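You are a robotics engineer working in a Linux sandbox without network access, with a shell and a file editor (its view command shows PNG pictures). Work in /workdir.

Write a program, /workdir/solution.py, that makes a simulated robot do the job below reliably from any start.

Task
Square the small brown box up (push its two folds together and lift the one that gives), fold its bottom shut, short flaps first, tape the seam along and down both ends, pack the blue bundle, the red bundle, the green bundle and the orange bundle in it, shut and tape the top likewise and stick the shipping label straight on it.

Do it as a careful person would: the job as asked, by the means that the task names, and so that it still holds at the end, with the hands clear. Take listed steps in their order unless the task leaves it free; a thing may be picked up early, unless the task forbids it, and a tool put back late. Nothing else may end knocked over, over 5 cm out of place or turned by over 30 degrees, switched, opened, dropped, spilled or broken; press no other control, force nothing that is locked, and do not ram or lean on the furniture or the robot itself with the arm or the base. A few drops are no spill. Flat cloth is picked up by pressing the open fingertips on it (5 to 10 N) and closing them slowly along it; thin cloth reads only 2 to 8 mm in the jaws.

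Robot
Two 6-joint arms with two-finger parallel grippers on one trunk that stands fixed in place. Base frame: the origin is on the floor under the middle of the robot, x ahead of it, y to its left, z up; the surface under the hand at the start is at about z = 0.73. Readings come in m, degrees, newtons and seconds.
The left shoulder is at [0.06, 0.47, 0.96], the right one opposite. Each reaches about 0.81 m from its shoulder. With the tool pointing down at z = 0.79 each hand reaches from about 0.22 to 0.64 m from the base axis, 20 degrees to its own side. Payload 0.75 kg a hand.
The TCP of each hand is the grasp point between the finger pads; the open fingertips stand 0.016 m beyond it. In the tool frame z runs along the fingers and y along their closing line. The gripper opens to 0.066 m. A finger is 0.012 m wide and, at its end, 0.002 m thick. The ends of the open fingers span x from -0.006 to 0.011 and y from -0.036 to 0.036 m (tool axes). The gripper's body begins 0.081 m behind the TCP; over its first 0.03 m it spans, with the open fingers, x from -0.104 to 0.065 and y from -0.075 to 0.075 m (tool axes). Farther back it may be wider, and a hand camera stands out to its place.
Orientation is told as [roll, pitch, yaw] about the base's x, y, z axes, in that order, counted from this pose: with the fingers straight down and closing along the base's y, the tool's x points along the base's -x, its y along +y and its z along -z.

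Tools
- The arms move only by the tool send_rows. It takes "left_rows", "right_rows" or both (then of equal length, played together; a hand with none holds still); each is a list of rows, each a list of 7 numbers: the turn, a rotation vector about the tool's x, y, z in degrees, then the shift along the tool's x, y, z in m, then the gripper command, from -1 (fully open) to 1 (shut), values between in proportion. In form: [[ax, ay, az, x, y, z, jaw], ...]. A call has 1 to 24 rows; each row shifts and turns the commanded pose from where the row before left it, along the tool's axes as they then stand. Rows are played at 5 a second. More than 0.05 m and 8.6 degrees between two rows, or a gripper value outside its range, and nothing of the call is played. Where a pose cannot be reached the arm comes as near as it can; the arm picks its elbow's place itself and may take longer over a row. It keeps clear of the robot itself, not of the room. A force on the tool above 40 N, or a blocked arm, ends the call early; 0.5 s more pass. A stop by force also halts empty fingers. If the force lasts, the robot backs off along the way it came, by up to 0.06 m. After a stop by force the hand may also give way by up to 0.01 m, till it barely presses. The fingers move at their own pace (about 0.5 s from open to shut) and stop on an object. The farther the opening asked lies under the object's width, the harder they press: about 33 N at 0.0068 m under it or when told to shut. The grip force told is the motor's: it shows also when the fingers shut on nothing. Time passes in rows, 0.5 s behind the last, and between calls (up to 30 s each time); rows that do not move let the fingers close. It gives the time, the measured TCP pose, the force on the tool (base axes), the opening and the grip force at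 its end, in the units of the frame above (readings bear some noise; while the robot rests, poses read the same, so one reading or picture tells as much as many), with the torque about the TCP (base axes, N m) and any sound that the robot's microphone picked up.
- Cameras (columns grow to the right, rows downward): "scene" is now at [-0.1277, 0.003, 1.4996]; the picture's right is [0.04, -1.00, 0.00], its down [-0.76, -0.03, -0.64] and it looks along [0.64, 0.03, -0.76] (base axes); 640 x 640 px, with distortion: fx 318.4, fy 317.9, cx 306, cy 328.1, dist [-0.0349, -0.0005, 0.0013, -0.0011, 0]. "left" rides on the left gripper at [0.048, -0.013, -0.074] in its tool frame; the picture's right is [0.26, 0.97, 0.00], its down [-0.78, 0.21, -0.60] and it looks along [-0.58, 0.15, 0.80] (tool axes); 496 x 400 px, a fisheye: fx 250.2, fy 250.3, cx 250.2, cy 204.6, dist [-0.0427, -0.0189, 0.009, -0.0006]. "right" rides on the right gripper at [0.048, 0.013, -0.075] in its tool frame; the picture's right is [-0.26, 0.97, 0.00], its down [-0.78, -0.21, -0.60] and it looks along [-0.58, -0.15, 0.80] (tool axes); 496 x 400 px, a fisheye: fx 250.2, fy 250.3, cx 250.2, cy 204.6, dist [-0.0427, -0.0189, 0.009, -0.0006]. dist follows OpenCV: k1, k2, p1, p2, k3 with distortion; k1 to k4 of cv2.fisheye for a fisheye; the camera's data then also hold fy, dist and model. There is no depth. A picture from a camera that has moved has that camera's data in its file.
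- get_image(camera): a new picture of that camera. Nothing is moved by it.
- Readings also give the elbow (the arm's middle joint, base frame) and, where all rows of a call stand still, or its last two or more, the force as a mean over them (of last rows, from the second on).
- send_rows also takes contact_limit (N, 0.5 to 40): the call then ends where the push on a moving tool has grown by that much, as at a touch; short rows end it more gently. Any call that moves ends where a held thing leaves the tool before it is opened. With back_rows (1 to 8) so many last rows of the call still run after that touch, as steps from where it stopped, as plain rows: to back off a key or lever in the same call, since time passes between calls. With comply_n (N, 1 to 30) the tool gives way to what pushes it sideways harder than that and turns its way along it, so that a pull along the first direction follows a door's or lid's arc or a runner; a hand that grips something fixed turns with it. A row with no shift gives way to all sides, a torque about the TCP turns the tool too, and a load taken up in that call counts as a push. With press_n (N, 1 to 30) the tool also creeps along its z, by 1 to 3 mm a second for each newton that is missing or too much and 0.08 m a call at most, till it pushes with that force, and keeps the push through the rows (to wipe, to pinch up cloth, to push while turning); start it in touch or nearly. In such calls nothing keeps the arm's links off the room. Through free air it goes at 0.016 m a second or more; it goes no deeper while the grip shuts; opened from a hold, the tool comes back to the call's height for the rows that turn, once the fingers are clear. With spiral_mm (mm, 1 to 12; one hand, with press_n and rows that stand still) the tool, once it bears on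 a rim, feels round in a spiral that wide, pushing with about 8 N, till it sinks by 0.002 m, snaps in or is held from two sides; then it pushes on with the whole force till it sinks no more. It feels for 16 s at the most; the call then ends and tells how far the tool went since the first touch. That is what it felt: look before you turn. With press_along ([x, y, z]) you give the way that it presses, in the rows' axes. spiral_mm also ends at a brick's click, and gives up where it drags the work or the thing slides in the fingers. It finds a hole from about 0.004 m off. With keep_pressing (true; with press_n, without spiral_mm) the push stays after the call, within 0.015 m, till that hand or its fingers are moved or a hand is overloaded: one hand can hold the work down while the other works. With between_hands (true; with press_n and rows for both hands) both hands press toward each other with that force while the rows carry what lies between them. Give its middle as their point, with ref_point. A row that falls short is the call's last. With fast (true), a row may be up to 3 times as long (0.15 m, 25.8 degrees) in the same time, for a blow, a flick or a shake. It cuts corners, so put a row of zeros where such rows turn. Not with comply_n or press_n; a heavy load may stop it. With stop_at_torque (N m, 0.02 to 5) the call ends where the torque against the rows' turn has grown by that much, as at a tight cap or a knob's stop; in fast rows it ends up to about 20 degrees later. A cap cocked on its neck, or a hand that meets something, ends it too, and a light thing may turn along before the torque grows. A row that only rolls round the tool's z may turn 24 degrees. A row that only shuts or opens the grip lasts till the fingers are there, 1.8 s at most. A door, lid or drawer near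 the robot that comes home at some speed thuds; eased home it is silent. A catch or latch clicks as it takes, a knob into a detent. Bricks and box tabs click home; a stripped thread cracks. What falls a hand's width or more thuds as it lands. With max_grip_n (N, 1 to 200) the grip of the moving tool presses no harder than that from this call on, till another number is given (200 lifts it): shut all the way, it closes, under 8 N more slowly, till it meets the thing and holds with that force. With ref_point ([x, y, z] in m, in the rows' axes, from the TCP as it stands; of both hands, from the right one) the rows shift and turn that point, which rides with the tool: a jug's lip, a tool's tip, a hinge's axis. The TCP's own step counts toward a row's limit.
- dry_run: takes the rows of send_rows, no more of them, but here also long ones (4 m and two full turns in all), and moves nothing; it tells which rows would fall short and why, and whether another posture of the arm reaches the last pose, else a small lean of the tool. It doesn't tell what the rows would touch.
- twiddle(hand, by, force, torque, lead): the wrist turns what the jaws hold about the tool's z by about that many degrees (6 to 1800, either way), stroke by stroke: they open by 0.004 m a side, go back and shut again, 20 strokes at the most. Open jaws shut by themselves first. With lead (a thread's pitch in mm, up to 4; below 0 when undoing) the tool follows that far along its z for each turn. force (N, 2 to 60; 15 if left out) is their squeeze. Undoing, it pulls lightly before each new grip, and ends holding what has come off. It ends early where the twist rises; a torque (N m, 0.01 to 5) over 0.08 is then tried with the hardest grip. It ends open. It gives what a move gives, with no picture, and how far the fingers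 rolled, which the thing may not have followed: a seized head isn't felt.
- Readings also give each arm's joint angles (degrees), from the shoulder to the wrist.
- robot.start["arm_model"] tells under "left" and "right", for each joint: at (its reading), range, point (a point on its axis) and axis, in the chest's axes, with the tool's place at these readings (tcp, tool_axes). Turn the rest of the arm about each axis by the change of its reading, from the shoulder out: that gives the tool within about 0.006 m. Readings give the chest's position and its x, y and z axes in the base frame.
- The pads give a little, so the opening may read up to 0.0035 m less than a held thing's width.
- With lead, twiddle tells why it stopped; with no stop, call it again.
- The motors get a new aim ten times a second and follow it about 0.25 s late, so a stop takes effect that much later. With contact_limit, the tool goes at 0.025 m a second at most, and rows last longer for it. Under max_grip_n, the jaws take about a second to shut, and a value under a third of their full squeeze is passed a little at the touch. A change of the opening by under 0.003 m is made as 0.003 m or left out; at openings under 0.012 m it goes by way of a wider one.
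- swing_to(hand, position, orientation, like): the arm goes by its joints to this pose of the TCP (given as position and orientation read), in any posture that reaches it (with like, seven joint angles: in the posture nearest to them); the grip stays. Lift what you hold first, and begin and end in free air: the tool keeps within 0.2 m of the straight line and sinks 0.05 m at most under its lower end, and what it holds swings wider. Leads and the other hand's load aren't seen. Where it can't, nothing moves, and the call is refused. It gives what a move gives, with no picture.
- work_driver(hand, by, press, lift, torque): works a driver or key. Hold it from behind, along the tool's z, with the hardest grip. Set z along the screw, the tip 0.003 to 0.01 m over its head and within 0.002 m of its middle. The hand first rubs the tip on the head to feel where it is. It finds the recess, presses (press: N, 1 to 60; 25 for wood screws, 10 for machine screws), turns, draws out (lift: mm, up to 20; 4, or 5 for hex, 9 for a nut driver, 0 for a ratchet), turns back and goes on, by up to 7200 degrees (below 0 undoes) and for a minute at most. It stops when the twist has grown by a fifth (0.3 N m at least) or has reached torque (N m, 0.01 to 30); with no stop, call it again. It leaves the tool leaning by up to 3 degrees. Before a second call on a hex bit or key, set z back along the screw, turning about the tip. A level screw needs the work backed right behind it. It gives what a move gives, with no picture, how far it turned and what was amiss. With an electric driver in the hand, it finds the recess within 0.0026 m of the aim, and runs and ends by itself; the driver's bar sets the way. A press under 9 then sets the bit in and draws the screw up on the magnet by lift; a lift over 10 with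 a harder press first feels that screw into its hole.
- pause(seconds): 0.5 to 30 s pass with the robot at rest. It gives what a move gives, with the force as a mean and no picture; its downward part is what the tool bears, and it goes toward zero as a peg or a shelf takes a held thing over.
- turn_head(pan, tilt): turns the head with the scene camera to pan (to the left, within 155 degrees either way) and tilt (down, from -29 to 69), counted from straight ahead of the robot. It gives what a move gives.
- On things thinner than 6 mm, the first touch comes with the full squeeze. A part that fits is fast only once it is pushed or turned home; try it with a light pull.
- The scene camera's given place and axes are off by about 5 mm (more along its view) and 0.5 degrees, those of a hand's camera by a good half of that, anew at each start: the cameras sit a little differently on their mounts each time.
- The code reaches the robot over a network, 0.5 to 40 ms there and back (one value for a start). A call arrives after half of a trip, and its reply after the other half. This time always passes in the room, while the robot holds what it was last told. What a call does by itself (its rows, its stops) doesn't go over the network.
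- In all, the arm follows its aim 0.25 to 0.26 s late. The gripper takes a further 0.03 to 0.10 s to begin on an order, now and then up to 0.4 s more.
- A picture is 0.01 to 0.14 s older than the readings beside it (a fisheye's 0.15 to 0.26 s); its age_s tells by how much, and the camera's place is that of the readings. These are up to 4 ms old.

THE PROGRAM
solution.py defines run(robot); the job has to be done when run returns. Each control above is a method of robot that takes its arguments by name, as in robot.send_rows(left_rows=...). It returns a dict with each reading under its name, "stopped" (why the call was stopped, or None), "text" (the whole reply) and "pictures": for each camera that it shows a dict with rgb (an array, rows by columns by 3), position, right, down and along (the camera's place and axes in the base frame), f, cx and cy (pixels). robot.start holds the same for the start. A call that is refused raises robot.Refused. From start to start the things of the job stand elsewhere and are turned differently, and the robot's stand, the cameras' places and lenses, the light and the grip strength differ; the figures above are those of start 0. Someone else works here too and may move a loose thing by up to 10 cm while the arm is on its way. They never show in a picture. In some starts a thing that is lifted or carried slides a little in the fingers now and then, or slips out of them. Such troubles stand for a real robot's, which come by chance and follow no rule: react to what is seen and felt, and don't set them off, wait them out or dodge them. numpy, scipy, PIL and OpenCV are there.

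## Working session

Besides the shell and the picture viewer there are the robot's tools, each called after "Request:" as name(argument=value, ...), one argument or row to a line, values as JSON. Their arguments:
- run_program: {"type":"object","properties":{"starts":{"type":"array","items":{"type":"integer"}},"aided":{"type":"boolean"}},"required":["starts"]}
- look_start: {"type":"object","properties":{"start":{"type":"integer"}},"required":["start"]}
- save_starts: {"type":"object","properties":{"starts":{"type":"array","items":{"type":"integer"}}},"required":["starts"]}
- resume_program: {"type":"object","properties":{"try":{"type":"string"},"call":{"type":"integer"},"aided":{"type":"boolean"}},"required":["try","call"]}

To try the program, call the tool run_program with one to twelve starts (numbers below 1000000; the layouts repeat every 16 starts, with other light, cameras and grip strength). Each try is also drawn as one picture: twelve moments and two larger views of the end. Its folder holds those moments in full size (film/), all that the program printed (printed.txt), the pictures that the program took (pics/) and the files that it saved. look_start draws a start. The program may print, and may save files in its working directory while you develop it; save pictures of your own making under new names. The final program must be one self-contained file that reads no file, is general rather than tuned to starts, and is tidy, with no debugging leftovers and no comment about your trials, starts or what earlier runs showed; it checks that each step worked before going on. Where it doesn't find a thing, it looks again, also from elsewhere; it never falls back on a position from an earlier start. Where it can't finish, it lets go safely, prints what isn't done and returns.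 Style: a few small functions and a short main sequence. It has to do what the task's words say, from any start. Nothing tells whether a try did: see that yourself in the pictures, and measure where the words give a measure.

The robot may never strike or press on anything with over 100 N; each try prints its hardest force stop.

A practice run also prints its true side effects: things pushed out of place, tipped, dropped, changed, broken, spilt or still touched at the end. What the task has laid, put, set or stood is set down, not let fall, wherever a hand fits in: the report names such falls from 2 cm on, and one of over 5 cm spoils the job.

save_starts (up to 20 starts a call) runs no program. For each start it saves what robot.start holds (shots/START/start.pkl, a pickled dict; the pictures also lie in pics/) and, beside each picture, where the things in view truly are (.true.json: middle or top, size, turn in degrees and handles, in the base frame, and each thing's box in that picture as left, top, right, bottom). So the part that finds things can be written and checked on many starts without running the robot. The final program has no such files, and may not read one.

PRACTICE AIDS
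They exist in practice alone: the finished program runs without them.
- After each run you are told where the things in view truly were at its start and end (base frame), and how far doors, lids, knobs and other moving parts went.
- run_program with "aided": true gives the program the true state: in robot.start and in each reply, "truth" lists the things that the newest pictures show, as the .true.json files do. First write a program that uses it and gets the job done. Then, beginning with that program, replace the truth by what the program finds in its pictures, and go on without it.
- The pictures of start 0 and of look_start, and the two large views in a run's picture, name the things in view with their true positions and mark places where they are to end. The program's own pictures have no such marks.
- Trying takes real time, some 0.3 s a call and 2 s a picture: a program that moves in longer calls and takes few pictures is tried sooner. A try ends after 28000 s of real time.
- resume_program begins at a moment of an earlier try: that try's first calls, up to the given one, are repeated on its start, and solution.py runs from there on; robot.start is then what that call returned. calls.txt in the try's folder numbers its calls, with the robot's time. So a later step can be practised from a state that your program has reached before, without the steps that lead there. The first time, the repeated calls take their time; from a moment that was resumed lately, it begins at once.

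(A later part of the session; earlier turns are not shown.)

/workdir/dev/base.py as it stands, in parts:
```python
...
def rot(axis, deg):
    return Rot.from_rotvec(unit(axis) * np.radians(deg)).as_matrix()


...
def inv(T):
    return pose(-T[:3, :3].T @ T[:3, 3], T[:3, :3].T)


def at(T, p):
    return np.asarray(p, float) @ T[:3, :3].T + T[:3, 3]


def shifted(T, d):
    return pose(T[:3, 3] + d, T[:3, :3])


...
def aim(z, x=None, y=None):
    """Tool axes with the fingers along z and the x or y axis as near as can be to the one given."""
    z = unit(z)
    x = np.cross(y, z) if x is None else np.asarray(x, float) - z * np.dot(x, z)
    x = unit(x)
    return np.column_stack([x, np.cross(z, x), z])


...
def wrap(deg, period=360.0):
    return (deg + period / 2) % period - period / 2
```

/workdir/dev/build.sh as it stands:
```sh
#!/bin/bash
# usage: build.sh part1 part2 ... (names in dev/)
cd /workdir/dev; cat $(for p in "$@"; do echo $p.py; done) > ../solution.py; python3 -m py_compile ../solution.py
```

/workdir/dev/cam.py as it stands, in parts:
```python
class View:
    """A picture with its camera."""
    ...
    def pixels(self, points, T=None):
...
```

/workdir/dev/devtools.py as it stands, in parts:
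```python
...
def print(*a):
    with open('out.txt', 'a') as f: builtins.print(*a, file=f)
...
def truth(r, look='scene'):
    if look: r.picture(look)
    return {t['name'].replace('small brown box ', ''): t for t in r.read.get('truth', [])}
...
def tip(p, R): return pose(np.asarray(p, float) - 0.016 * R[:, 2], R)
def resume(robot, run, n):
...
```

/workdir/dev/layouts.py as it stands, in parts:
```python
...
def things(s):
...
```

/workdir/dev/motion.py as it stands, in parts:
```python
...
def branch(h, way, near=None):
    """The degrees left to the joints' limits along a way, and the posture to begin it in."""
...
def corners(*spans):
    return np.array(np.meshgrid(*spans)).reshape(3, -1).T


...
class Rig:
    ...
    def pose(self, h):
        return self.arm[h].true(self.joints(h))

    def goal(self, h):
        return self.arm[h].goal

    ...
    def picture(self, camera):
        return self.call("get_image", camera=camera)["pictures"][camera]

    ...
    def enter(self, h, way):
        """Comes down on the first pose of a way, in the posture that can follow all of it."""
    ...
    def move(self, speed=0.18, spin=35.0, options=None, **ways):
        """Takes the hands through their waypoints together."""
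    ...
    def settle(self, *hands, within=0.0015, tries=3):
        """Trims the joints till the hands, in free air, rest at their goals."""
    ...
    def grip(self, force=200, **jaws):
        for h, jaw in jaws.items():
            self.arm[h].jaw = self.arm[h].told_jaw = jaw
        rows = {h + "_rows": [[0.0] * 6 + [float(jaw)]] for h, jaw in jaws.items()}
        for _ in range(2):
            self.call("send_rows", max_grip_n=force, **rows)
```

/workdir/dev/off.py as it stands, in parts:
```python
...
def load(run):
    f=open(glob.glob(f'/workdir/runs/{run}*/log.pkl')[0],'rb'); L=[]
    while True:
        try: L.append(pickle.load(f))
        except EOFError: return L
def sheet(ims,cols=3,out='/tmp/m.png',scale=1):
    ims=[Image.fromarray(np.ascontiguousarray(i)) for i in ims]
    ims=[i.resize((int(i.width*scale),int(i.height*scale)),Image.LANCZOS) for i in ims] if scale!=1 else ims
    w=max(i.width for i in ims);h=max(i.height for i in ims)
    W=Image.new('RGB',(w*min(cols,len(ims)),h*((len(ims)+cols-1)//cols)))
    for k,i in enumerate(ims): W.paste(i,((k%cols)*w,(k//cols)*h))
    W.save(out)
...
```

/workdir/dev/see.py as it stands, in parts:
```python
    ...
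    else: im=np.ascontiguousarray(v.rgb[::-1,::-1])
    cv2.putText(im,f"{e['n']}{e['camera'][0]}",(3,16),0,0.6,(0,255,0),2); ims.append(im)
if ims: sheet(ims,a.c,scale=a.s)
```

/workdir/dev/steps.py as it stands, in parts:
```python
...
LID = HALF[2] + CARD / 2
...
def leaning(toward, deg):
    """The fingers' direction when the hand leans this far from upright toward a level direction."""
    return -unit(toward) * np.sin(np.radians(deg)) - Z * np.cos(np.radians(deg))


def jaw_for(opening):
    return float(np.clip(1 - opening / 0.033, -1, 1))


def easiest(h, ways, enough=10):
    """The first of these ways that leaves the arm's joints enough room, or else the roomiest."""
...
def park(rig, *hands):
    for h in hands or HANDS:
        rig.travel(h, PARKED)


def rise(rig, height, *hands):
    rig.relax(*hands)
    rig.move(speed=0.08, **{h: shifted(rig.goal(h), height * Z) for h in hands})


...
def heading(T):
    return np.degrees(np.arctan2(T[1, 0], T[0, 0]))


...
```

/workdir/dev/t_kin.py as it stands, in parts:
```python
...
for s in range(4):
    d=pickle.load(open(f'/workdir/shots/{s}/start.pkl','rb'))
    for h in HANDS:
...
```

View /tmp/m.png

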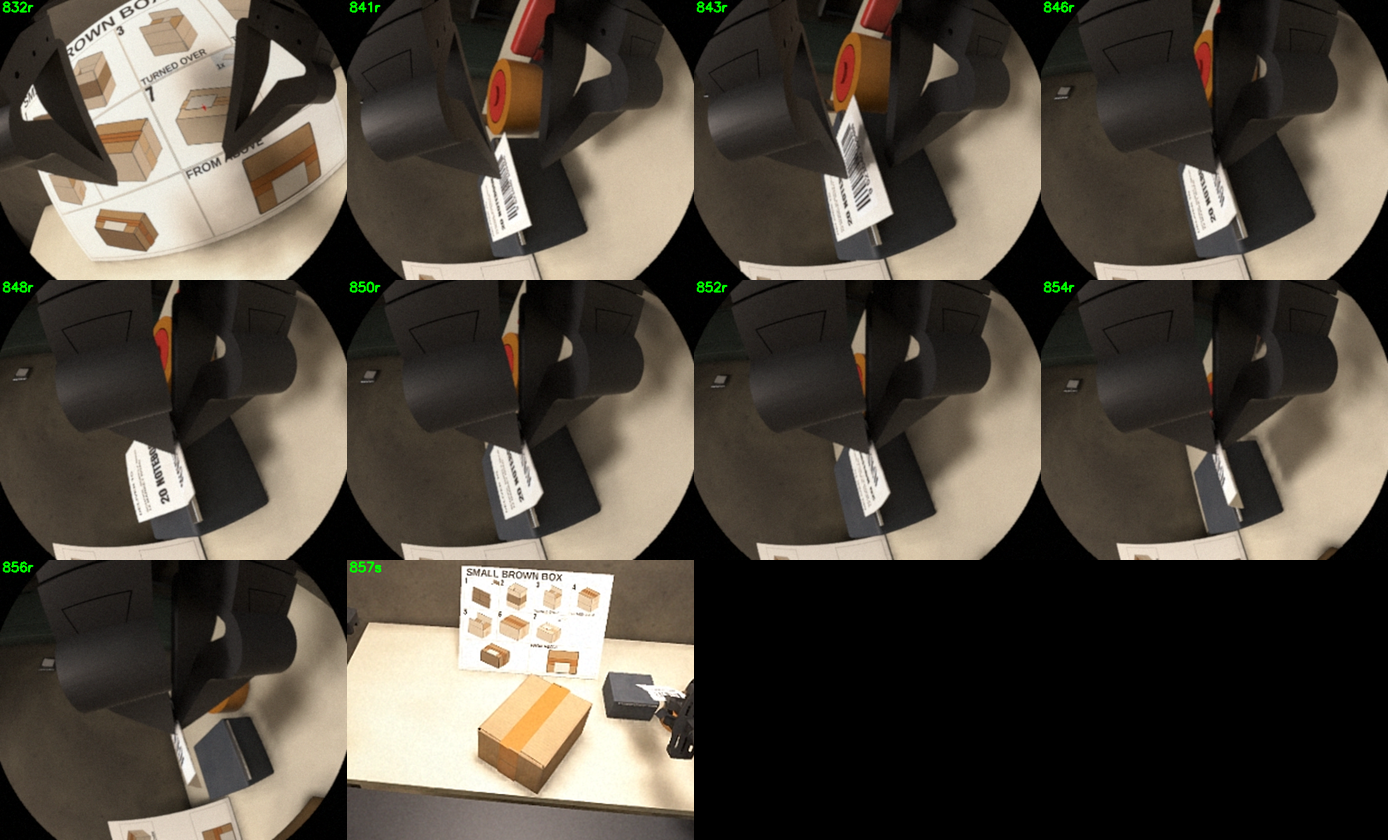

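```bash
cd /workdir; python3 - <<'E'
exec(open('dev/off.py').read())
e=[e for e in load('066') if 'pic' in e and e['n']==832][0]
im=e['pic']['rgb'][::-1,::-1,::-1][60:330,210:480]; cv2.imwrite('/tmp/l.png',cv2.resize(im,None,fx=3,fy=3,interpolation=cv2.INTER_CUBIC))
E
```

```text
(no output)
```

View /tmp/l.png

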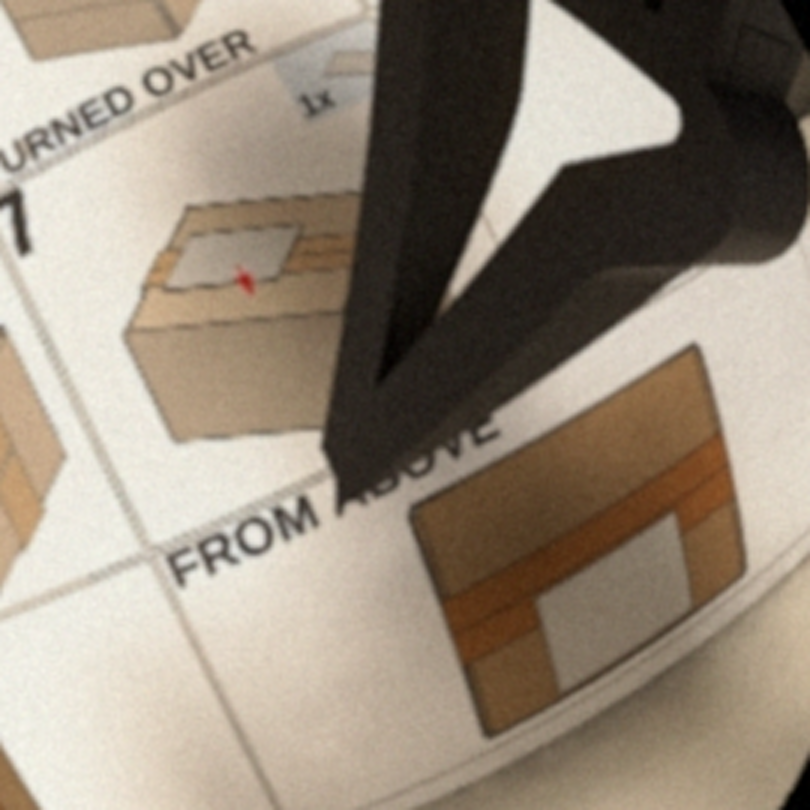

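```bash
cd /workdir
cat > dev/e37.py <<'E'
def lab(r,tag,cam='scene'):
    t=truth(r,cam); v=t.get('shipping label'); box=r.mem['box']
    e=lambda h: np.round((r.pose(h)[:3,3]-r.goal(h)[:3,3])*1000).astype(int)
    if v: print(r.n,tag,np.round((at(inv(box),v['centre'])-[0,0,LID])*1000),'yaw',round(wrap(v['yaw']-heading(box)-90,180)),'tilt',v['tilt'],np.round((np.array(v['foot_top_z'])-box[2,3]-LID)*1000),e('left'),e('right'))
def run(robot):
    r = resume(robot,'066',857); box=r.mem['box']; flip=np.sign(r.goal('right')[1,0])
    def hold(chord,p,dz=0.003):
        c=np.radians(chord); R=aim(leaning(-X,90-p),x=flip*Y)
        return box@tip(np.array([.057-.113*np.cos(c),.042,LID+dz+.113*np.sin(c)])+.014*R[:,2]+.014*np.sin(np.radians(p))*Z*(1-chord/40),R)
    w=[shifted(hold(40,30),.03*Z)]+[hold(c,30) for c in (40,30,20,10,0)]
    print(branch('right',w))
    r.enter('right',w); r.settle('right'); lab(r,'above')
    for T in w[1:]:
        r.move(speed=0.04,right=T); r.settle('right',tries=1); lab(r,'down')
    r.picture('right')
    def press(x,y,z,flip=1): return box@tip([x,y,LID+z],aim(leaning(X,15),x=flip*X))
    wl=[press(.03,.042,.03),press(.03,.042,0)]
    r.grip(left=1); r.enter('left',wl); r.settle('left'); r.picture('left'); r.arm['left'].load=-8*Z; r.move(speed=0.04,left=wl[1]); lab(r,'pressed')
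    r.grip(right=jaw_for(.008)); lab(r,'opened'); r.picture('left')
    for d in (.01,.02,.04):
        r.move(speed=0.03,right=shifted(w[-1],-d*box[:3,0]+.004*Z)); lab(r,'back'); r.picture('right')
    rise(r,.08,'right'); park(r,'right')
    r.move(speed=0.04,left=press(-.045,.042,0)); lab(r,'rubbed'); r.picture('left')
    rise(r,.08,'left'); r.picture('left'); park(r,'left'); lab(r,'done')
E
dev/build.sh base motion devtools steps dev2 e37 && python3 dev/fake.py 066 857; head -1 /tmp/fake/out.txt | cut -c1-200
```

```text
(np.float64(15.59499894028771), array([ 27.5786,  43.3941,  61.1595,  51.6539, 107.1094, -28.7713]))Traceback (most recent call last):
  File "/workdir/dev/fake.py", line 53, in <module>
    f=Fake(); G['run'](f); print('dry ok: calls',f.calls,'time',round(f.t))
              ~~~~~~~~^^^
  File "/workdir/solution.py", line 779, in run
    r.move(speed=0.04,left=press(-.045,.042,0)); lab(r,'rubbed'); r.picture('left')
    ~~~~~~^^^^^^^^^^^^^^^^^^^^^^^^^^^^^^^^^^^^^
  File "/workdir/solution.py", line 338, in move
    turns = np.abs(np.diff(self.arm[h].follow(path), axis=0)).max(axis=1)
                           ~~~~~~~~~~~~~~~~~~^^^^^^
  File "/workdir/solution.py", line 197, in follow
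    qs.append(self.solve(T, qs[-1]))
              ~~~~~~~~~~^^^^^^^^^^^
  File "/workdir/solution.py", line 191, in solve
    raise Failed(f"the {self.name} hand does not reach {np.round(T[:3, 3], 3)}")
<run_path>.Failed: the left hand does not reach [ 0.353 -0.102  0.87 ]
```

```bash
cd /workdir; python3 - <<'E'
s=open('dev/e37.py').read()
s=s[:s.index("    rise(r,.08,'right')")]+'''    rise(r,.06,'right'); r.grip(right=1)
    def rub(x,z): return box@tip([x,.042,LID+z],aim(-Z,x=X*np.sign(r.goal('right')[:3,0]@box[:3,1])*0+rot(Z,-120)@X))
    rise(r,.08,'left'); r.picture('left'); park(r,'left'); lab(r,'left off')
    w=easiest('right',([box@tip([x,.042,LID+z],aim(-Z,x=f*X)) for x,z in ((.045,.03),(.045,0),(-.05,0))] for f in (1,-1)))
    r.enter('right',w); r.arm['right'].load=-7*Z; r.move(speed=.04,right=w[1]); r.picture('right'); r.move(speed=.04,right=w[2]); lab(r,'rubbed')
    rise(r,.08,'right'); r.picture('right'); park(r,'right'); lab(r,'done')
'''
s=s.replace("aim(leaning(X,15),x=flip*X)","aim(leaning(X,25),x=flip*X)")
open('dev/e37.py','w').write(s)
E
dev/build.sh base motion devtools steps dev2 e37 && python3 dev/fake.py 066 857; head -1 /tmp/fake/out.txt | cut -c1-200
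```

```text
dry ok: calls 66 time 50
(np.float64(15.59499894028771), array([ 27.5786,  43.3941,  61.1595,  51.6539, 107.1094, -28.7713]))
```

Request:
resume_program(
  try="066_start15",
  call=857,
  aided=true,
)

```text
start 15: the program ran to its end; ended at 883 s after 64 calls; force stops 0; side effects: none; picture: runs/067_start15/film.png
truly, at the start (base frame, m): small brown box middle [0.446, 0.022, 0.732], turned -90.0 degrees; blue bundle middle [0.291, 0.351, 0.78], turned -101.0 degrees; small brown box inside top [0.391, 0.022, 0.816], turned -90.0 degrees; red bundle middle [0.411, 0.281, 0.78], turned -86.0 degrees; green bundle middle [0.484, 0.33, 0.78], turned -79.0 degrees; orange bundle middle [0.586, 0.354, 0.78], turned 112.0 degrees; shipping label middle [0.521, -0.34, 0.805], turned -90.0 degrees; small brown box left bottom flap middle [0.347, 0.05, 0.739], turned to 0.0 degrees (shut 90.0, open 0.0); small brown box front bottom flap middle [0.343, 0.022, 0.732], turned to 0.0 degrees (shut 90.0, open 0.0); small brown box left wall middle [0.446, 0.05, 0.739], turned to 2.0 degrees (shut 90.0, open 0.0); small brown box back bottom flap middle [0.343, -0.142, 0.741], turned to 0.0 degrees (shut 90.0, open 0.0); small brown box back wall middle [0.446, -0.142, 0.741], turned to 178.0 degrees (shut 90.0, open 0.0); small brown box left top flap middle [0.545, 0.05, 0.739], turned to 0.0 degrees (shut 90.0, open 0.0); small brown box front top flap middle [0.549, 0.022, 0.732], turned to 0.0 degrees (shut 90.0, open 0.0); small brown box back top flap middle [0.549, -0.142, 0.741], turned to 0.0 degrees (shut 90.0, open 0.0); leaflet middle [0.735, -0.06, 0.863], turned -90.0 degrees
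truly, at the end (base frame, m): small brown box middle [0.444, -0.008, 0.792], turned -31.0 degrees; shipping label middle [0.391, -0.117, 0.856], turned 60.0 degrees; small brown box back top flap middle [0.384, -0.12, 0.853], turned to 90.3 degrees (shut 90.0, open 0.0); small brown box back wall middle [0.363, -0.156, 0.792], turned to 92.1 degrees (shut 90.0, open 0.0); small brown box right top flap middle [0.463, -0.119, 0.849], turned to 90.0 degrees (shut 90.0, open 0.0); small brown box left top flap middle [0.344, -0.045, 0.849], turned to 90.0 degrees (shut 90.0, open 0.0); label feeder middle [0.547, -0.34, 0.767], turned -90.0 degrees; small brown box front top flap middle [0.423, -0.044, 0.853], turned to 90.2 degrees (shut 90.0, open 0.0); red tape gun middle [0.468, -0.488, 0.759], turned 1.0 degrees; small brown box right wall middle [0.5, -0.139, 0.792], turned to 87.9 degrees (shut 90.0, open 0.0); small brown box left wall middle [0.307, -0.025, 0.792], turned to 87.9 degrees (shut 90.0, open 0.0)
truly, parts that move: small brown box left bottom flap turns from 90 (shut) to 0 (open) degrees: 0 at the start, 0 to 0 on the way, 0 at the end; small brown box front bottom flap turns from 90 (shut) to 0 (open) degrees: 0 at the start, 0 to 0 on the way, 0 at the end; small brown box left wall turns from 90 (shut) to 0 (open) degrees: 2 at the start, 2 to 87.9 on the way, 87.9 at the end; small brown box back bottom flap turns from 90 (shut) to 0 (open) degrees: 0 at the start, 0 to 90 on the way, 90 at the end; small brown box back wall turns from 90 (shut) to 0 (open) degrees: 178 at the start, 92.1 to 178 on the way, 92.1 at the end; small brown box left top flap turns from 90 (shut) to 0 (open) degrees: 0 at the start, 0 to 90 on the way, 90 at the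 end; small brown box front top flap turns from 90 (shut) to 0 (open) degrees: 0 at the start, 0 to 90.2 on the way, 90.2 at the end; small brown box back top flap turns from 90 (shut) to 0 (open) degrees: 0 at the start, 0 to 90.3 on the way, 90.3 at the end
```

```bash
cd /workdir; cat runs/067_start15/out.txt | cut -c1-160;  python3 - <<'E'
exec(open('dev/off.py').read())
L=[e for e in load('067') if 'pic' in e]
print([(e['n'],e['camera'][0]) for e in L])
ims=[]
for e in L[3:]:
    v=View(e['pic'])
    if e['camera']=='scene':
        c=v.pixels(np.array([.38,-.11,.86])); s=3.0
        im=cv2.warpAffine(v.rgb,np.array([[s,0,248-s*c[0]],[0,s,200-s*c[1]]]),(496,400),flags=cv2.INTER_CUBIC)
    else: im=np.ascontiguousarray(v.rgb[::-1,::-1])
    cv2.putText(im,f"{e['n']}{e['camera'][0]}",(3,16),0,0.6,(0,255,0),2); ims.append(im)
sheet(ims,5,scale=.56)
E
```

```text
(np.float64(15.59499894028771), array([ 27.5786,  43.3941,  61.1595,  51.6539, 107.1094, -28.7713]))
866 above [ 7. 35. 69.] yaw 0 tilt 43 [ 32. 106.] [-1  3  1] [2 0 0]
869 down [ 8. 37. 39.] yaw 0 tilt 43 [ 2. 76.] [-1  3  1] [1 0 0]
872 down [ 2. 37. 30.] yaw 0 tilt 34 [-1. 61.] [-1  3  1] [0 0 0]
874 down [-2. 37. 23.] yaw 0 tilt 24 [-1. 46.] [-1  3  1] [-1  1  1]
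877 down [-5. 37. 13.] yaw 0 tilt 10 [-1. 27.] [-1  3  1] [ 0  0 -1]
880 down [-6. 36.  8.] yaw 0 tilt 1 [-1. 17.] [-1  3  1] [0 1 7]
888 pressed [-6. 36.  8.] yaw 0 tilt 0 [-1. 17.] [-2  1  5] [0 0 7]
891 opened [-7. 37.  4.] yaw 0 tilt 0 [-1.  9.] [-2  1  5] [1 0 3]
894 back [-7. 37.  4.] yaw 0 tilt 0 [-1.  8.] [-2  1  5] [-4  6 -1]
897 back [-7. 37.  2.] yaw 0 tilt 0 [-1.  5.] [-2  1  5] [-5  7  0]
900 back [-7. 37.  1.] yaw 0 tilt 0 [-1.  2.] [-2  1  5] [-6  9 -1]
909 left off [-7. 37.  1.] yaw 0 tilt 0 [0. 2.] [0 0 0] [ 2 -1  7]
916 rubbed [-25.  34.   1.] yaw 2 tilt 0 [-1.  2.] [-1  1  0] [-14  13   3]
921 done [-25.  34.   1.] yaw 2 tilt 0 [0. 2.] [-1  1  0] [0 0 0]
[(866, 's'), (869, 's'), (872, 's'), (874, 's'), (877, 's'), (880, 's'), (881, 'r'), (886, 'l'), (888, 's'), (891, 's'), (892, 'l'), (894, 's'), (895, 'r'), (897, 's'), (898, 'r'), (900, 's'), (901, 'r'), (906, 'l'), (909, 's'), (914, 'r'), (916, 's'), (918, 'r'), (921, 's')]
```

View /tmp/m.png

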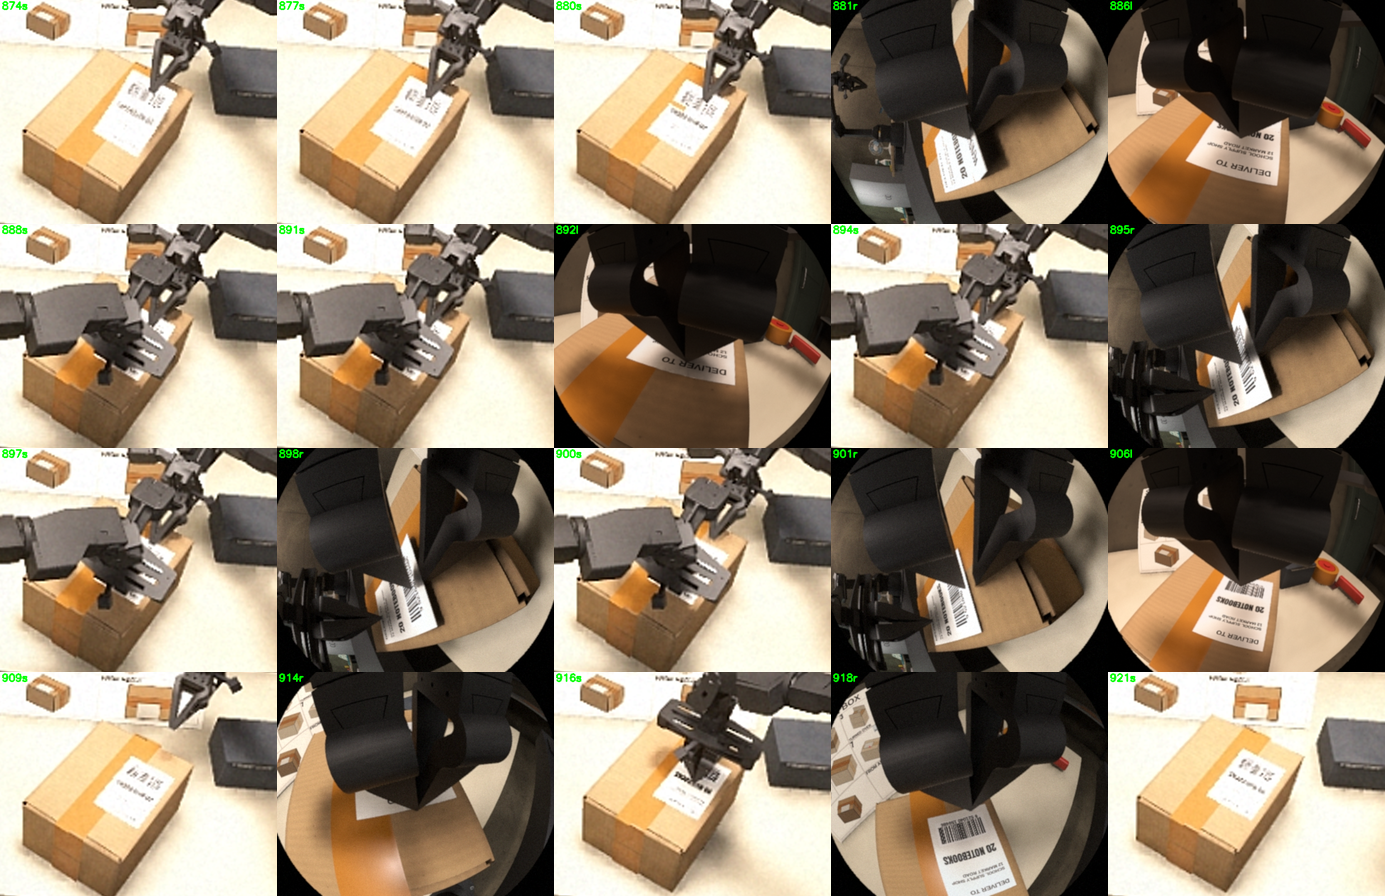

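```bash
cd /workdir
cat dev/layouts.py; python3 dev/layouts.py
```

```text
exec(open('/workdir/dev/off.py').read())
import json
def things(s):
    T={}
    for f in glob.glob(f'/workdir/shots/{s}/pics/*.true.json'):
        d=json.load(open(f))
        for t in (d if isinstance(d,list) else d['things']): T[t['name']]=t
    if 'small brown box' not in T:
        for k,dy in (('small brown box left wall',-0.028),('small brown box back wall',0.164)):
            if k in T:
                a=-np.array(T[k]['axis']); yaw=np.degrees(np.arctan2(a[1],a[0])); T['small brown box']={'centre':list(np.round(np.array(T[k]['centre'])+rot(Z,yaw)@[0,dy,0],3)),'yaw':round(yaw-90)}
    return T
def rect(c,size,yaw):
    R=rot(Z,yaw)[:2,:2]; return np.array(c[:2])+np.array([[1,1],[1,-1],[-1,-1],[-1,1]])*np.array(size[:2])/2@R.T
if __name__=='__main__':
    ims=[]
    for s in range(16):
        T=things(s); im=np.full((250,440,3),255,np.uint8)
        f=lambda p: np.round(np.stack([220-p[:,1]*330,290-p[:,0]*330],1)).astype(np.int32)
        if 'small brown box' not in T: print(s,list(T)); continue
        b=T['small brown box']; B=pose(b['centre'],rot(Z,b['yaw']+90))
        for P in ([[-.143,.11],[.143,.11],[.143,-.275],[-.143,-.275]],[[-.061,.11],[.061,.11],[.061,-.275],[-.061,-.275]]):
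            cv2.polylines(im,[f(at(B,np.c_[P,np.zeros(4)]))],True,(160,100,0),1)
        gaps=[]
        for k,t in T.items():
            if 'box' in k or 'size' not in t: continue
            P=rect(t['centre'],t['size'],t['yaw']); col={'blue':(0,0,255),'red':(255,0,0),'green':(0,160,0),'orange':(255,140,0)}.get(k.split()[0],(0,0,0))
            cv2.polylines(im,[f(P)],True,col,1)
            if 'bundle' in k:
                Q=at(inv(B),np.c_[np.concatenate([np.linspace(P[i],P[(i+1)%4],30) for i in range(4)]),np.zeros(120)]); Q=Q[np.abs(Q[:,0])<.07]
                if len(Q): gaps.append(Q[:,1].min()-.11)
        cv2.line(im,(0,int(290-.23*330)),(440,int(290-.23*330)),(128,128,128)); cv2.line(im,(220,240),(220,250),(0,0,0))
        cv2.putText(im,str(s),(3,16),0,0.6,(0,0,0),2); ims.append(im)
        lab=T.get('shipping label'); l=at(inv(B),lab['centre']) if lab else None
        print(s,b['centre'][:2],b['yaw'],'left gap',np.round(min(gaps),3) if gaps else None,'label',lab and (lab['centre'][:2],lab['yaw']),np.round(l[:2],3) if lab else '', 'leaf',T.get('leaflet',{}).get('centre'),T.get('leaflet',{}).get('yaw'),'gun',T.get('red tape gun',{}).get('centre'),T.get('red tape gun',{}).get('yaw'))
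    sheet(ims,4)
0 [0.374, -0.004] -67.0 left gap 0.043 label ([0.463, -0.37], -90.0) [-0.061 -0.372] leaf [0.71, -0.115, 0.863] -88.0 gun None None
1 [0.446, 0.023] -90.0 left gap 0.053 label ([0.521, -0.34], -90.0) [ 0.075 -0.363] leaf None None gun None None
2 [0.446, 0.022] -90.0 left gap 0.065 label ([0.521, -0.34], -90.0) [ 0.075 -0.362] leaf None None gun None None
3 [0.446, 0.072] -90.0 left gap 0.025 label ([0.391, -0.267], -105.0) [-0.055 -0.339] leaf None None gun None None
4 [0.422, 0.032] -90.0 left gap 0.022 label ([0.48, -0.323], -99.0) [ 0.058 -0.355] leaf None None gun None None
5 [0.446, 0.072] -90.0 left gap 0.028 label ([0.49, -0.265], -93.0) [ 0.044 -0.337] leaf None None gun None None
6 [np.float64(0.446), np.float64(0.072)] -90 left gap 0.054 label ([0.521, -0.29], -90.0) [ 0.075 -0.362] leaf [0.735, -0.01, 0.863] -90.0 gun None None
7 [0.473, 0.027] -91.0 left gap 0.018 label ([0.487, -0.315], -98.0) [ 0.02  -0.342] leaf None None gun None None
8 [0.404, -0.047] -72.0 left gap 0.041 label ([0.529, -0.364], -98.0) [ 0.021 -0.34 ] leaf None None gun None None
9 [np.float64(0.446), np.float64(-0.028)] -90 left gap 0.018 label ([0.521, -0.39], -90.0) [ 0.075 -0.362] leaf [0.735, -0.11, 0.863] -90.0 gun None None
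10 [np.float64(0.455), np.float64(-0.02)] -89 left gap 0.046 label ([0.546, -0.38], -83.0) [ 0.085 -0.362] leaf None None gun None None
11 [np.float64(0.45), np.float64(0.151)] -91 left gap 0.018 label ([0.534, -0.215], -87.0) [ 0.09  -0.364] leaf None None gun None None
12 [np.float64(0.443), np.float64(0.084)] -93 left gap 0.03 label ([0.529, -0.334], -71.0) [ 0.108 -0.413] leaf None None gun None None
13 [0.421, 0.039] -93.0 left gap 0.165 label ([0.49, -0.317], -101.0) [ 0.088 -0.352] leaf None None gun None None
14 [np.float64(0.431), np.float64(-0.038)] -88 left gap 0.064 label ([0.521, -0.39], -90.0) [ 0.078 -0.355] leaf [0.735, -0.11, 0.863] -90.0 gun None None
15 [0.446, 0.022] -90.0 left gap 0.074 label ([0.521, -0.34], -90.0) [ 0.075 -0.362] leaf [0.735, -0.06, 0.863] -90.0 gun None None
```

View /tmp/m.png

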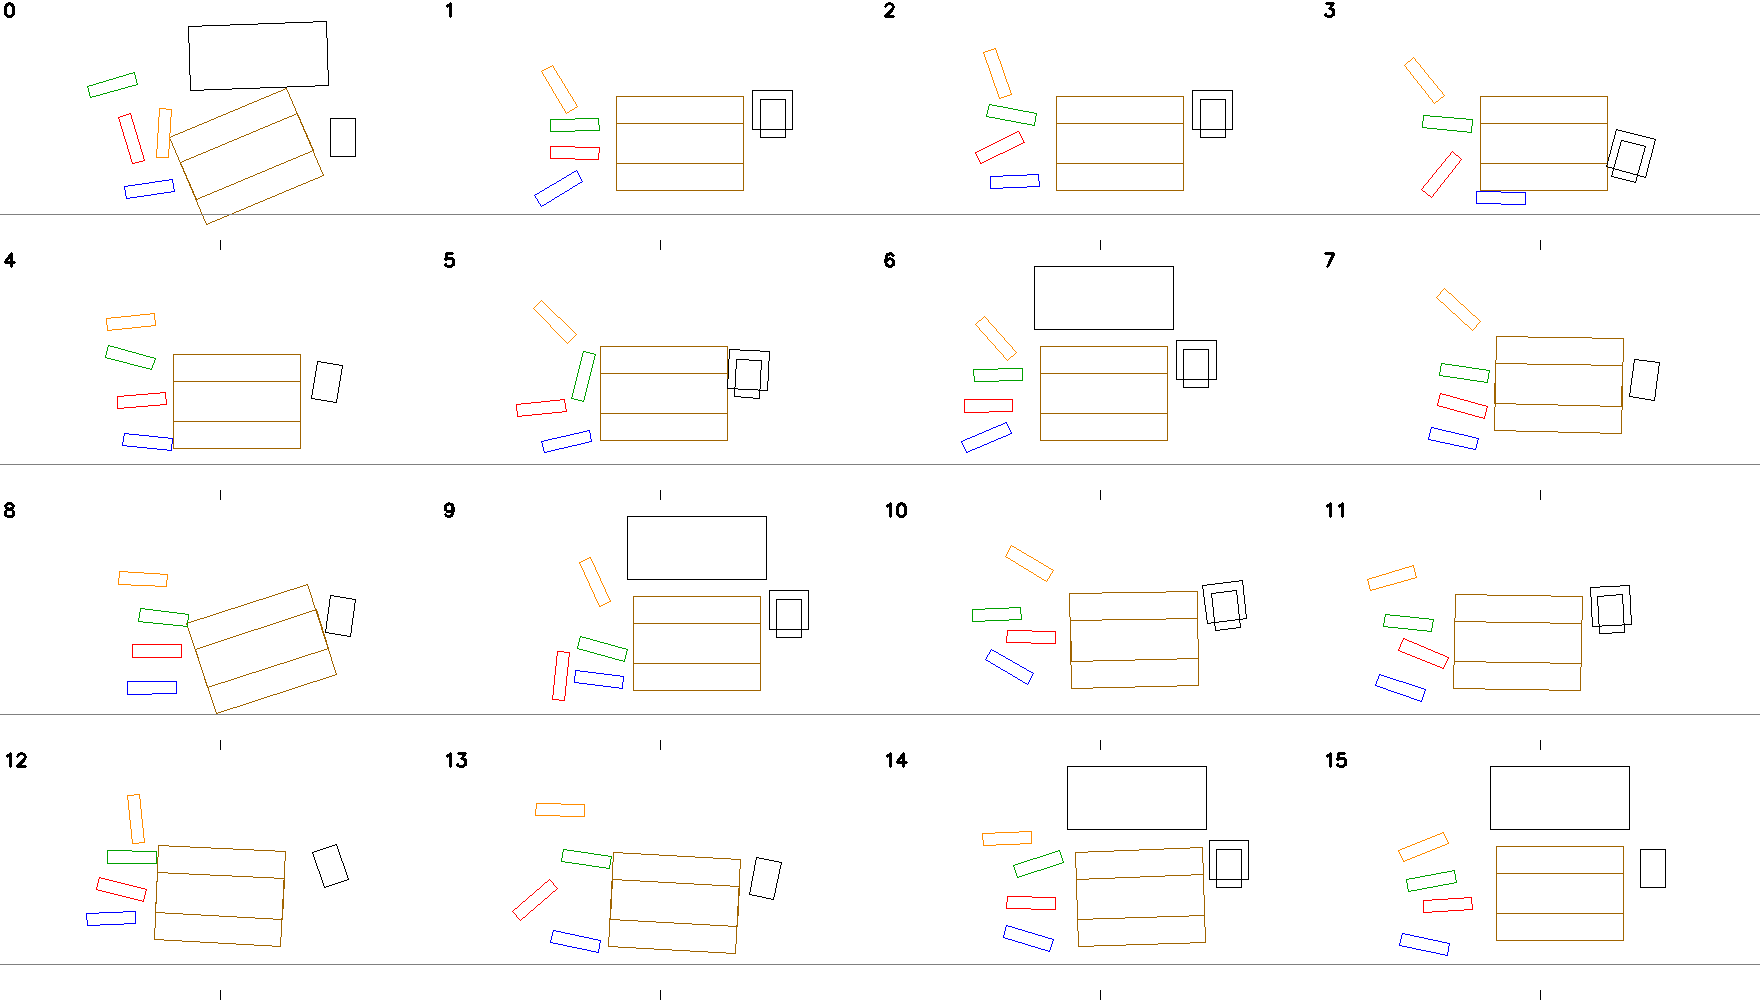

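```bash
cd /workdir; cat dev/off.py | head -40; cat dev/calan.py; ls runs | tail -12; python3 - <<'E'
exec(open('dev/off.py').read())
ims=[]
for s in (0,3,5,8,10,11,12,13,20,23,25,30):
    d=pickle.load(open(f'shots/{s}/start.pkl','rb')); v=View(d['pictures']['scene'])
    g=np.stack(np.meshgrid(np.linspace(.85,-.85,680),np.linspace(.95,.1,340)),-1)[...,::-1]
    px=v.pixels(np.dstack([g,np.full(g.shape[:2],.73)])).astype(np.float32)
    im=cv2.remap(v.rgb,px[...,0],px[...,1],cv2.INTER_LINEAR)
    for y in (-.6,-.3,0,.3,.6): cv2.line(im,(int((.85-y)*400),330),(int((.85-y)*400),340),(0,255,0),2)
    for x in (.2,.3,.6): cv2.line(im,(0,int((.95-x)*400)),(12,int((.95-x)*400)),(0,255,0),2)
    cv2.putText(im,str(s),(3,16),0,0.6,(0,255,0),2); ims.append(im)
sheet(ims,3,scale=.72)
E
```

```text
# offline helpers
for _p in ['base','motion','box','cam']: exec(open(f'/workdir/dev/{_p}.py').read())
import pickle, glob
from PIL import Image
np.set_printoptions(precision=4, suppress=True, linewidth=200)
def load(run):
    f=open(glob.glob(f'/workdir/runs/{run}*/log.pkl')[0],'rb'); L=[]
    while True:
        try: L.append(pickle.load(f))
        except EOFError: return L
def sheet(ims,cols=3,out='/tmp/m.png',scale=1):
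    ims=[Image.fromarray(np.ascontiguousarray(i)) for i in ims]
    ims=[i.resize((int(i.width*scale),int(i.height*scale)),Image.LANCZOS) for i in ims] if scale!=1 else ims
    w=max(i.width for i in ims);h=max(i.height for i in ims)
    W=Image.new('RGB',(w*min(cols,len(ims)),h*((len(ims)+cols-1)//cols)))
    for k,i in enumerate(ims): W.paste(i,((k%cols)*w,(k//cols)*h))
    W.save(out)
def draw(v,segs,im=None,col=(0,255,0),T=None,up=1):
    if im is None: im=cv2.resize(v.rgb,None,fx=up,fy=up,interpolation=cv2.INTER_CUBIC)
    for a,b in segs:
        px=v.pixels(np.linspace(a,b,20),T)
        cv2.polylines(im,[np.round(((px+0.5)*up-0.5)*16).astype(np.int32)],False,col,1,cv2.LINE_AA,4)
    return im
def flat_segs(c):
    x,y=c
    S=[]
    def rect(x0,x1,y0,y1,z): 
        p=[(x+x0,y+y0,z),(x+x1,y+y0,z),(x+x1,y+y1,z),(x+x0,y+y1,z)]
        S.extend((p[i],p[(i+1)%4]) for i in range(4))
    rect(-.143,.143,-.275,-.055,.743); rect(-.139,.139,-.055,.11,.742)
    S.append(((x-.061,y-.275,.743),(x-.061,y-.055,.743))); S.append(((x+.061,y-.275,.743),(x+.061,y-.055,.743)))
    return S
exec(open('/workdir/dev/off.py').read()); exec(open('/workdir/dev/vision.py').read())
def twist(v): return pose(v[:3],Rot.from_rotvec(np.radians(v[3:])).as_matrix())
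def flat_frame(x,y,yaw):
    "from the truth: front wall centre, yaw"
    return pose([x,y,TABLE+CARD],rot(Z,yaw+90))@pose([0,-.0825*np.cos(np.radians(2)),.0825*np.sin(np.radians(2))],np.column_stack([Y,Z,X]))
def joints_of(e,h):
    rd=e['read']; coarse=np.delete(rd[h+'_joint angles'],2); T=pose(rd[h+'_position'],rpy(rd[h+'_orientation']))
    return coarse,T
def overlay(v,T,blocks,like=None,up=1,reach=3):
    im=cv2.resize(v.rgb,None,fx=up,fy=up,interpolation=cv2.INTER_CUBIC)
    i,l,s=outline(blocks,T[:3,3],step=0.004)
    for p in v.pixels(spots(blocks,i,l),T): cv2.circle(im,tuple(np.round(((p+.5)*up-.5)*16).astype(int)),10,(0,255,0),-1,cv2.LINE_AA,4)
    if like is not None:
        for p in edges(v,T,like,blocks,(),reach)[3]: cv2.circle(im,tuple(np.round(((p+.5)*up-.5)*16).astype(int)),16,(0,0,255),-1,cv2.LINE_AA,4)
    return im
055_start15
056_start15
057_start15
059_start15
060_start15
061_start15
062_start15
063_start15
064_start15
065_start15
066_start15
067_start15
```

View /tmp/m.png

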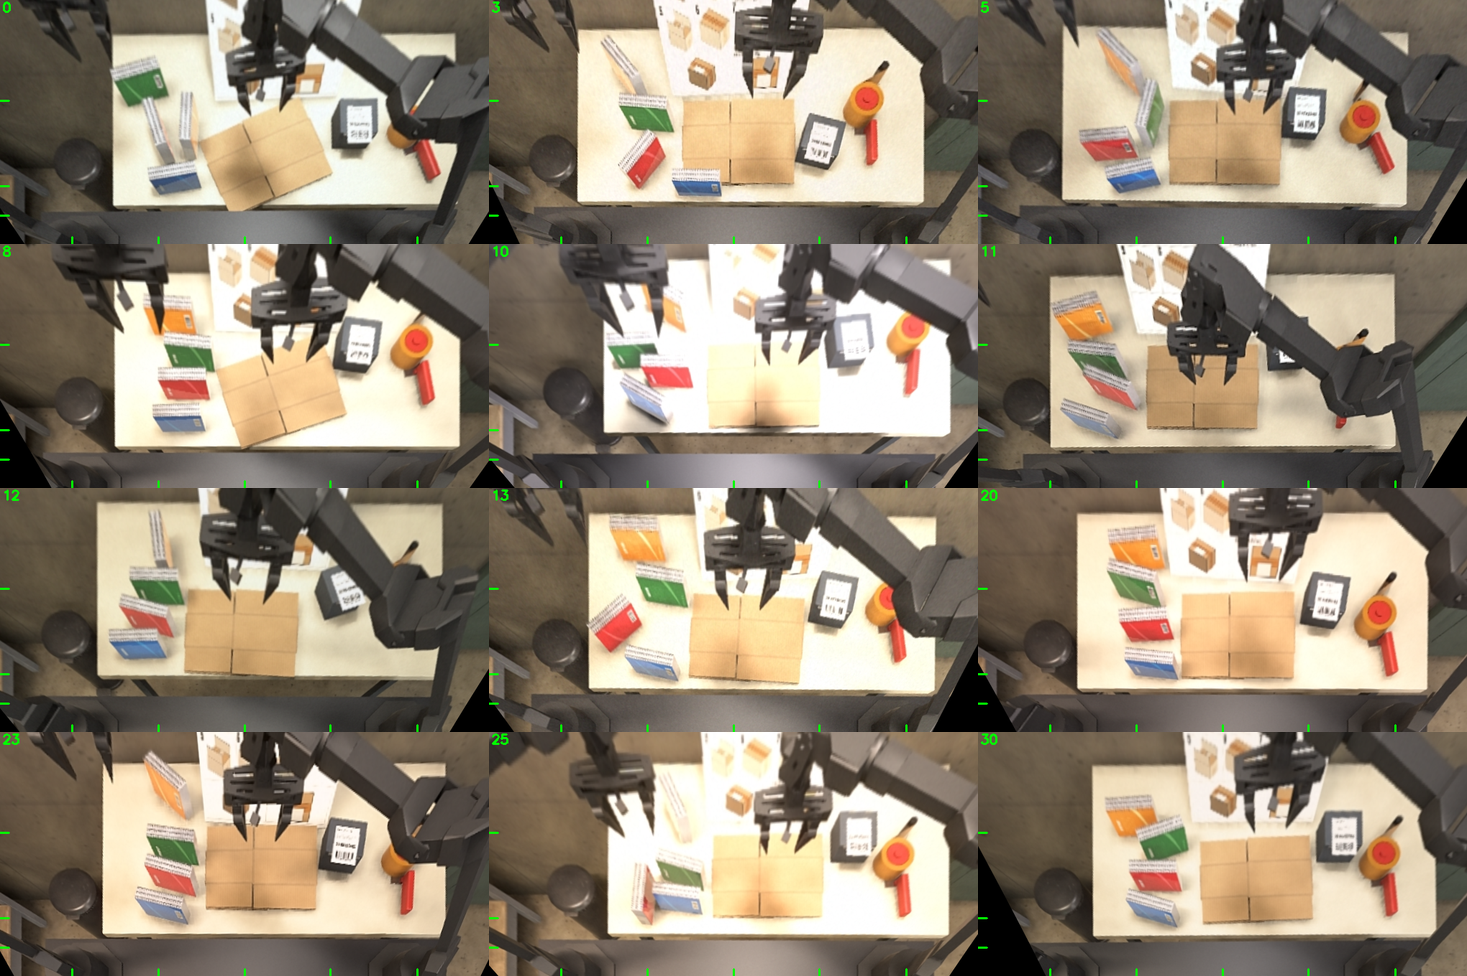

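```bash
cd /workdir; ls runs | grep -E "^05[5-9]|^04[89]"; grep -l "camera_at\|best_camera" dev/e*.py; python3 - <<'E'
exec(open('dev/off.py').read())
ims=[]
for s in (0,10,25,12):
    d=pickle.load(open(f'shots/{s}/start.pkl','rb')); ims.append(d['pictures']['left']['rgb'][::-1,::-1])
L=[e for e in load('059') if 'pic' in e and e['camera']=='left']; ims+= [L[0]['pic']['rgb'][::-1,::-1],L[3]['pic']['rgb'][::-1,::-1]]
L=[e for e in load('062') if 'pic' in e and e['camera']=='right']; ims+= [e['pic']['rgb'][::-1,::-1] for e in L[:2]]
sheet(ims,4,scale=.75)
E
```

```text
048_start15
049_start15
055_start15
056_start15
057_start15
059_start15
dev/e11.py
dev/e5.py
```

View /tmp/m.png

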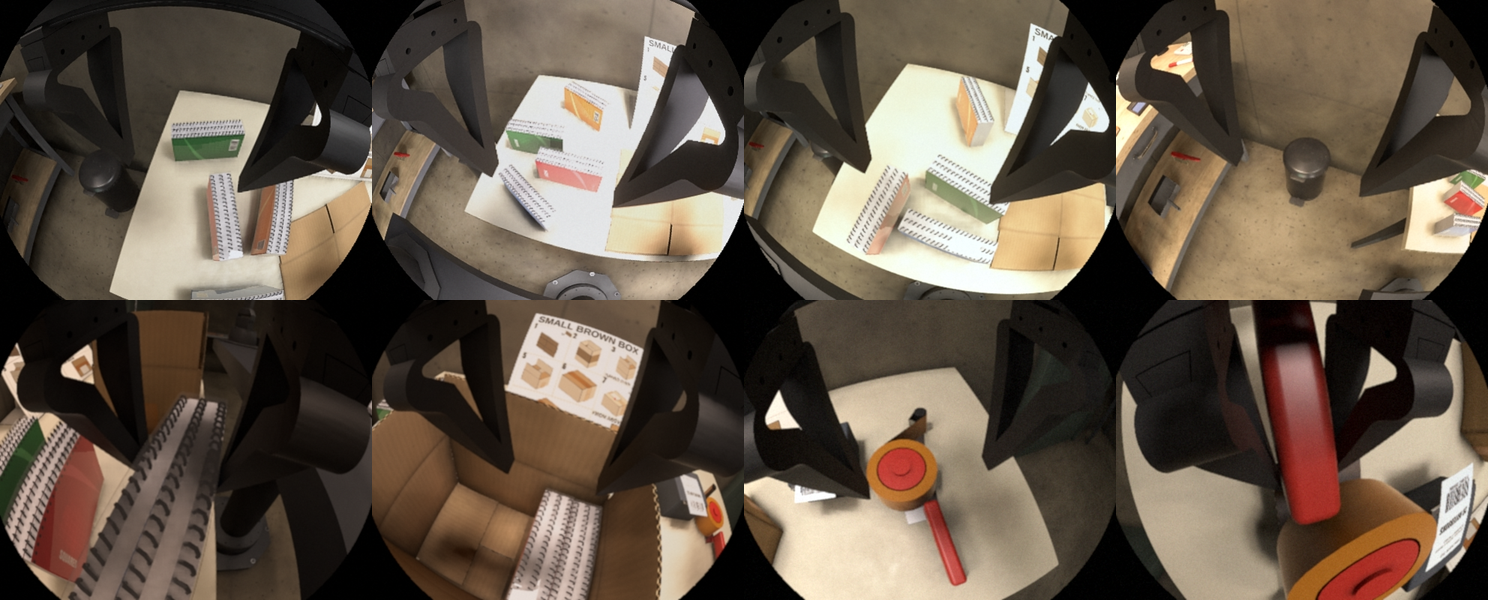

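```bash
cd /workdir; cat > /tmp/col.py <<'E'
exec(open('/workdir/dev/layouts.py').read().split("if __name__")[0])
import colorsys, collections
C=collections.defaultdict(list)
for s in range(32):
    T=things(s); d=pickle.load(open(f'shots/{s}/start.pkl','rb'))
    for cam in ('scene','left','right'):
        v=View(d['pictures'][cam])
        def add(k,P):
            c=at(inv(v.T),P)
            px=v.pixels(P); ok=(px>5).all(1)&(px[:,0]<v.rgb.shape[1]-5)&(px[:,1]<v.rgb.shape[0]-5)&(c[:,2]>.6*np.hypot(c[:,0],c[:,1]))
            if ok.sum()<5: return
            col=v.tone[px[ok,1].astype(int),px[ok,0].astype(int)]
            if (col.max(1)>70).mean()<.8 and k!='feeder': return
            C[k,cam!='scene'].append((np.median(col,0),s))
        g=corners(np.linspace(-1,1,5),np.linspace(-1,1,5),0)
        b=T['small brown box']; B=pose(b['centre'],rot(Z,b['yaw']+90))
        add('card',at(B,g*[.04,.08,0]+[-.05,-.12,.01])); add('table',at(B,g*[.02,.02,0]+[-.14,-.36,0]))
        for k,t in T.items():
            if 'bundle' in k:
                F=pose(t['centre'],rot(Z,t['yaw'])); e=at(inv(F),v.T[:3,3])
                if abs(e[1])/np.linalg.norm(e)>.3: add(k,at(F,g[:,[0,2,1]]*[.04,0,.012]+[0,np.sign(e[1])*.0185,.015]))
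                add('top',at(F,g*[.05,.008,0]+[0,0,.05]))
            if k=='label feeder': add('feeder',at(pose(t['centre'],rot(Z,t['yaw']+90)),g*[.006,.04,0]+[.045,0,.037]))
for k,v in sorted(C.items()):
    a=np.array([c for c,_ in v]); h=np.array([colorsys.rgb_to_hsv(*c) for c in a]); h[:,0]=wrap(h[:,0]*360-90)+90
    print(k,len(a),'hue',np.round(np.percentile(h[:,0],[0,10,50,90,100])),'sat',np.round(np.percentile(h[:,1],[0,10,50,90,100]),2),'val',np.round(np.percentile(h[:,2],[0,10,50,90,100])))
E
python3 /tmp/col.py
```

```text
('blue bundle', False) 31 hue [213. 214. 217. 224. 233.] sat [0.08 0.21 0.37 0.63 0.67] val [120. 139. 171. 200. 228.]
('blue bundle', True) 1 hue [25. 25. 25. 25. 25.] sat [0.12 0.12 0.12 0.12 0.12] val [181. 181. 181. 181. 181.]
('card', False) 32 hue [28. 31. 32. 35. 45.] sat [0.28 0.36 0.42 0.48 0.51] val [190. 194. 225. 253. 255.]
('card', True) 51 hue [28. 30. 32. 36. 43.] sat [0.26 0.37 0.44 0.49 0.54] val [150. 169. 205. 238. 254.]
('feeder', False) 23 hue [-54.  16.  34. 247. 269.] sat [0.01 0.02 0.05 0.11 0.16] val [ 54.  96. 126. 167. 191.]
('feeder', True) 28 hue [-90. -28.  27.  94. 263.] sat [0.02 0.04 0.15 0.32 0.42] val [ 26.  37.  51. 112. 150.]
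('green bundle', False) 32 hue [ 75.  91. 110. 121. 125.] sat [0.32 0.34 0.43 0.47 0.48] val [ 82. 101. 124. 149. 156.]
('green bundle', True) 27 hue [-35.  71.  95. 110. 123.] sat [0.05 0.19 0.28 0.39 0.46] val [ 98. 104. 135. 175. 186.]
('orange bundle', False) 16 hue [21. 27. 30. 34. 37.] sat [0.29 0.53 0.7  0.76 0.8 ] val [173. 221. 244. 253. 254.]
('orange bundle', True) 25 hue [14. 22. 29. 33. 47.] sat [0.05 0.16 0.57 0.69 0.72] val [ 96. 120. 208. 252. 254.]
('red bundle', False) 30 hue [-1. -0.  3.  8. 21.] sat [0.33 0.51 0.64 0.73 0.74] val [145. 186. 210. 233. 253.]
('red bundle', True) 25 hue [-20.  -1.  10.  23.  29.] sat [0.03 0.09 0.38 0.69 0.73] val [144. 180. 207. 248. 254.]
('table', False) 32 hue [-90.  32.  48.  83. 214.] sat [0.   0.   0.08 0.2  0.26] val [152. 234. 253. 255. 255.]
('table', True) 32 hue [29. 35. 41. 60. 61.] sat [0.01 0.05 0.15 0.25 0.32] val [133. 207. 238. 255. 255.]
('top', False) 127 hue [-72. -17.  22.  39. 259.] sat [0.   0.02 0.08 0.15 0.24] val [ 95. 187. 214. 242. 253.]
('top', True) 141 hue [-84. -11.  28.  83. 254.] sat [0.01 0.02 0.09 0.23 0.71] val [ 77. 157. 206. 248. 255.]
```

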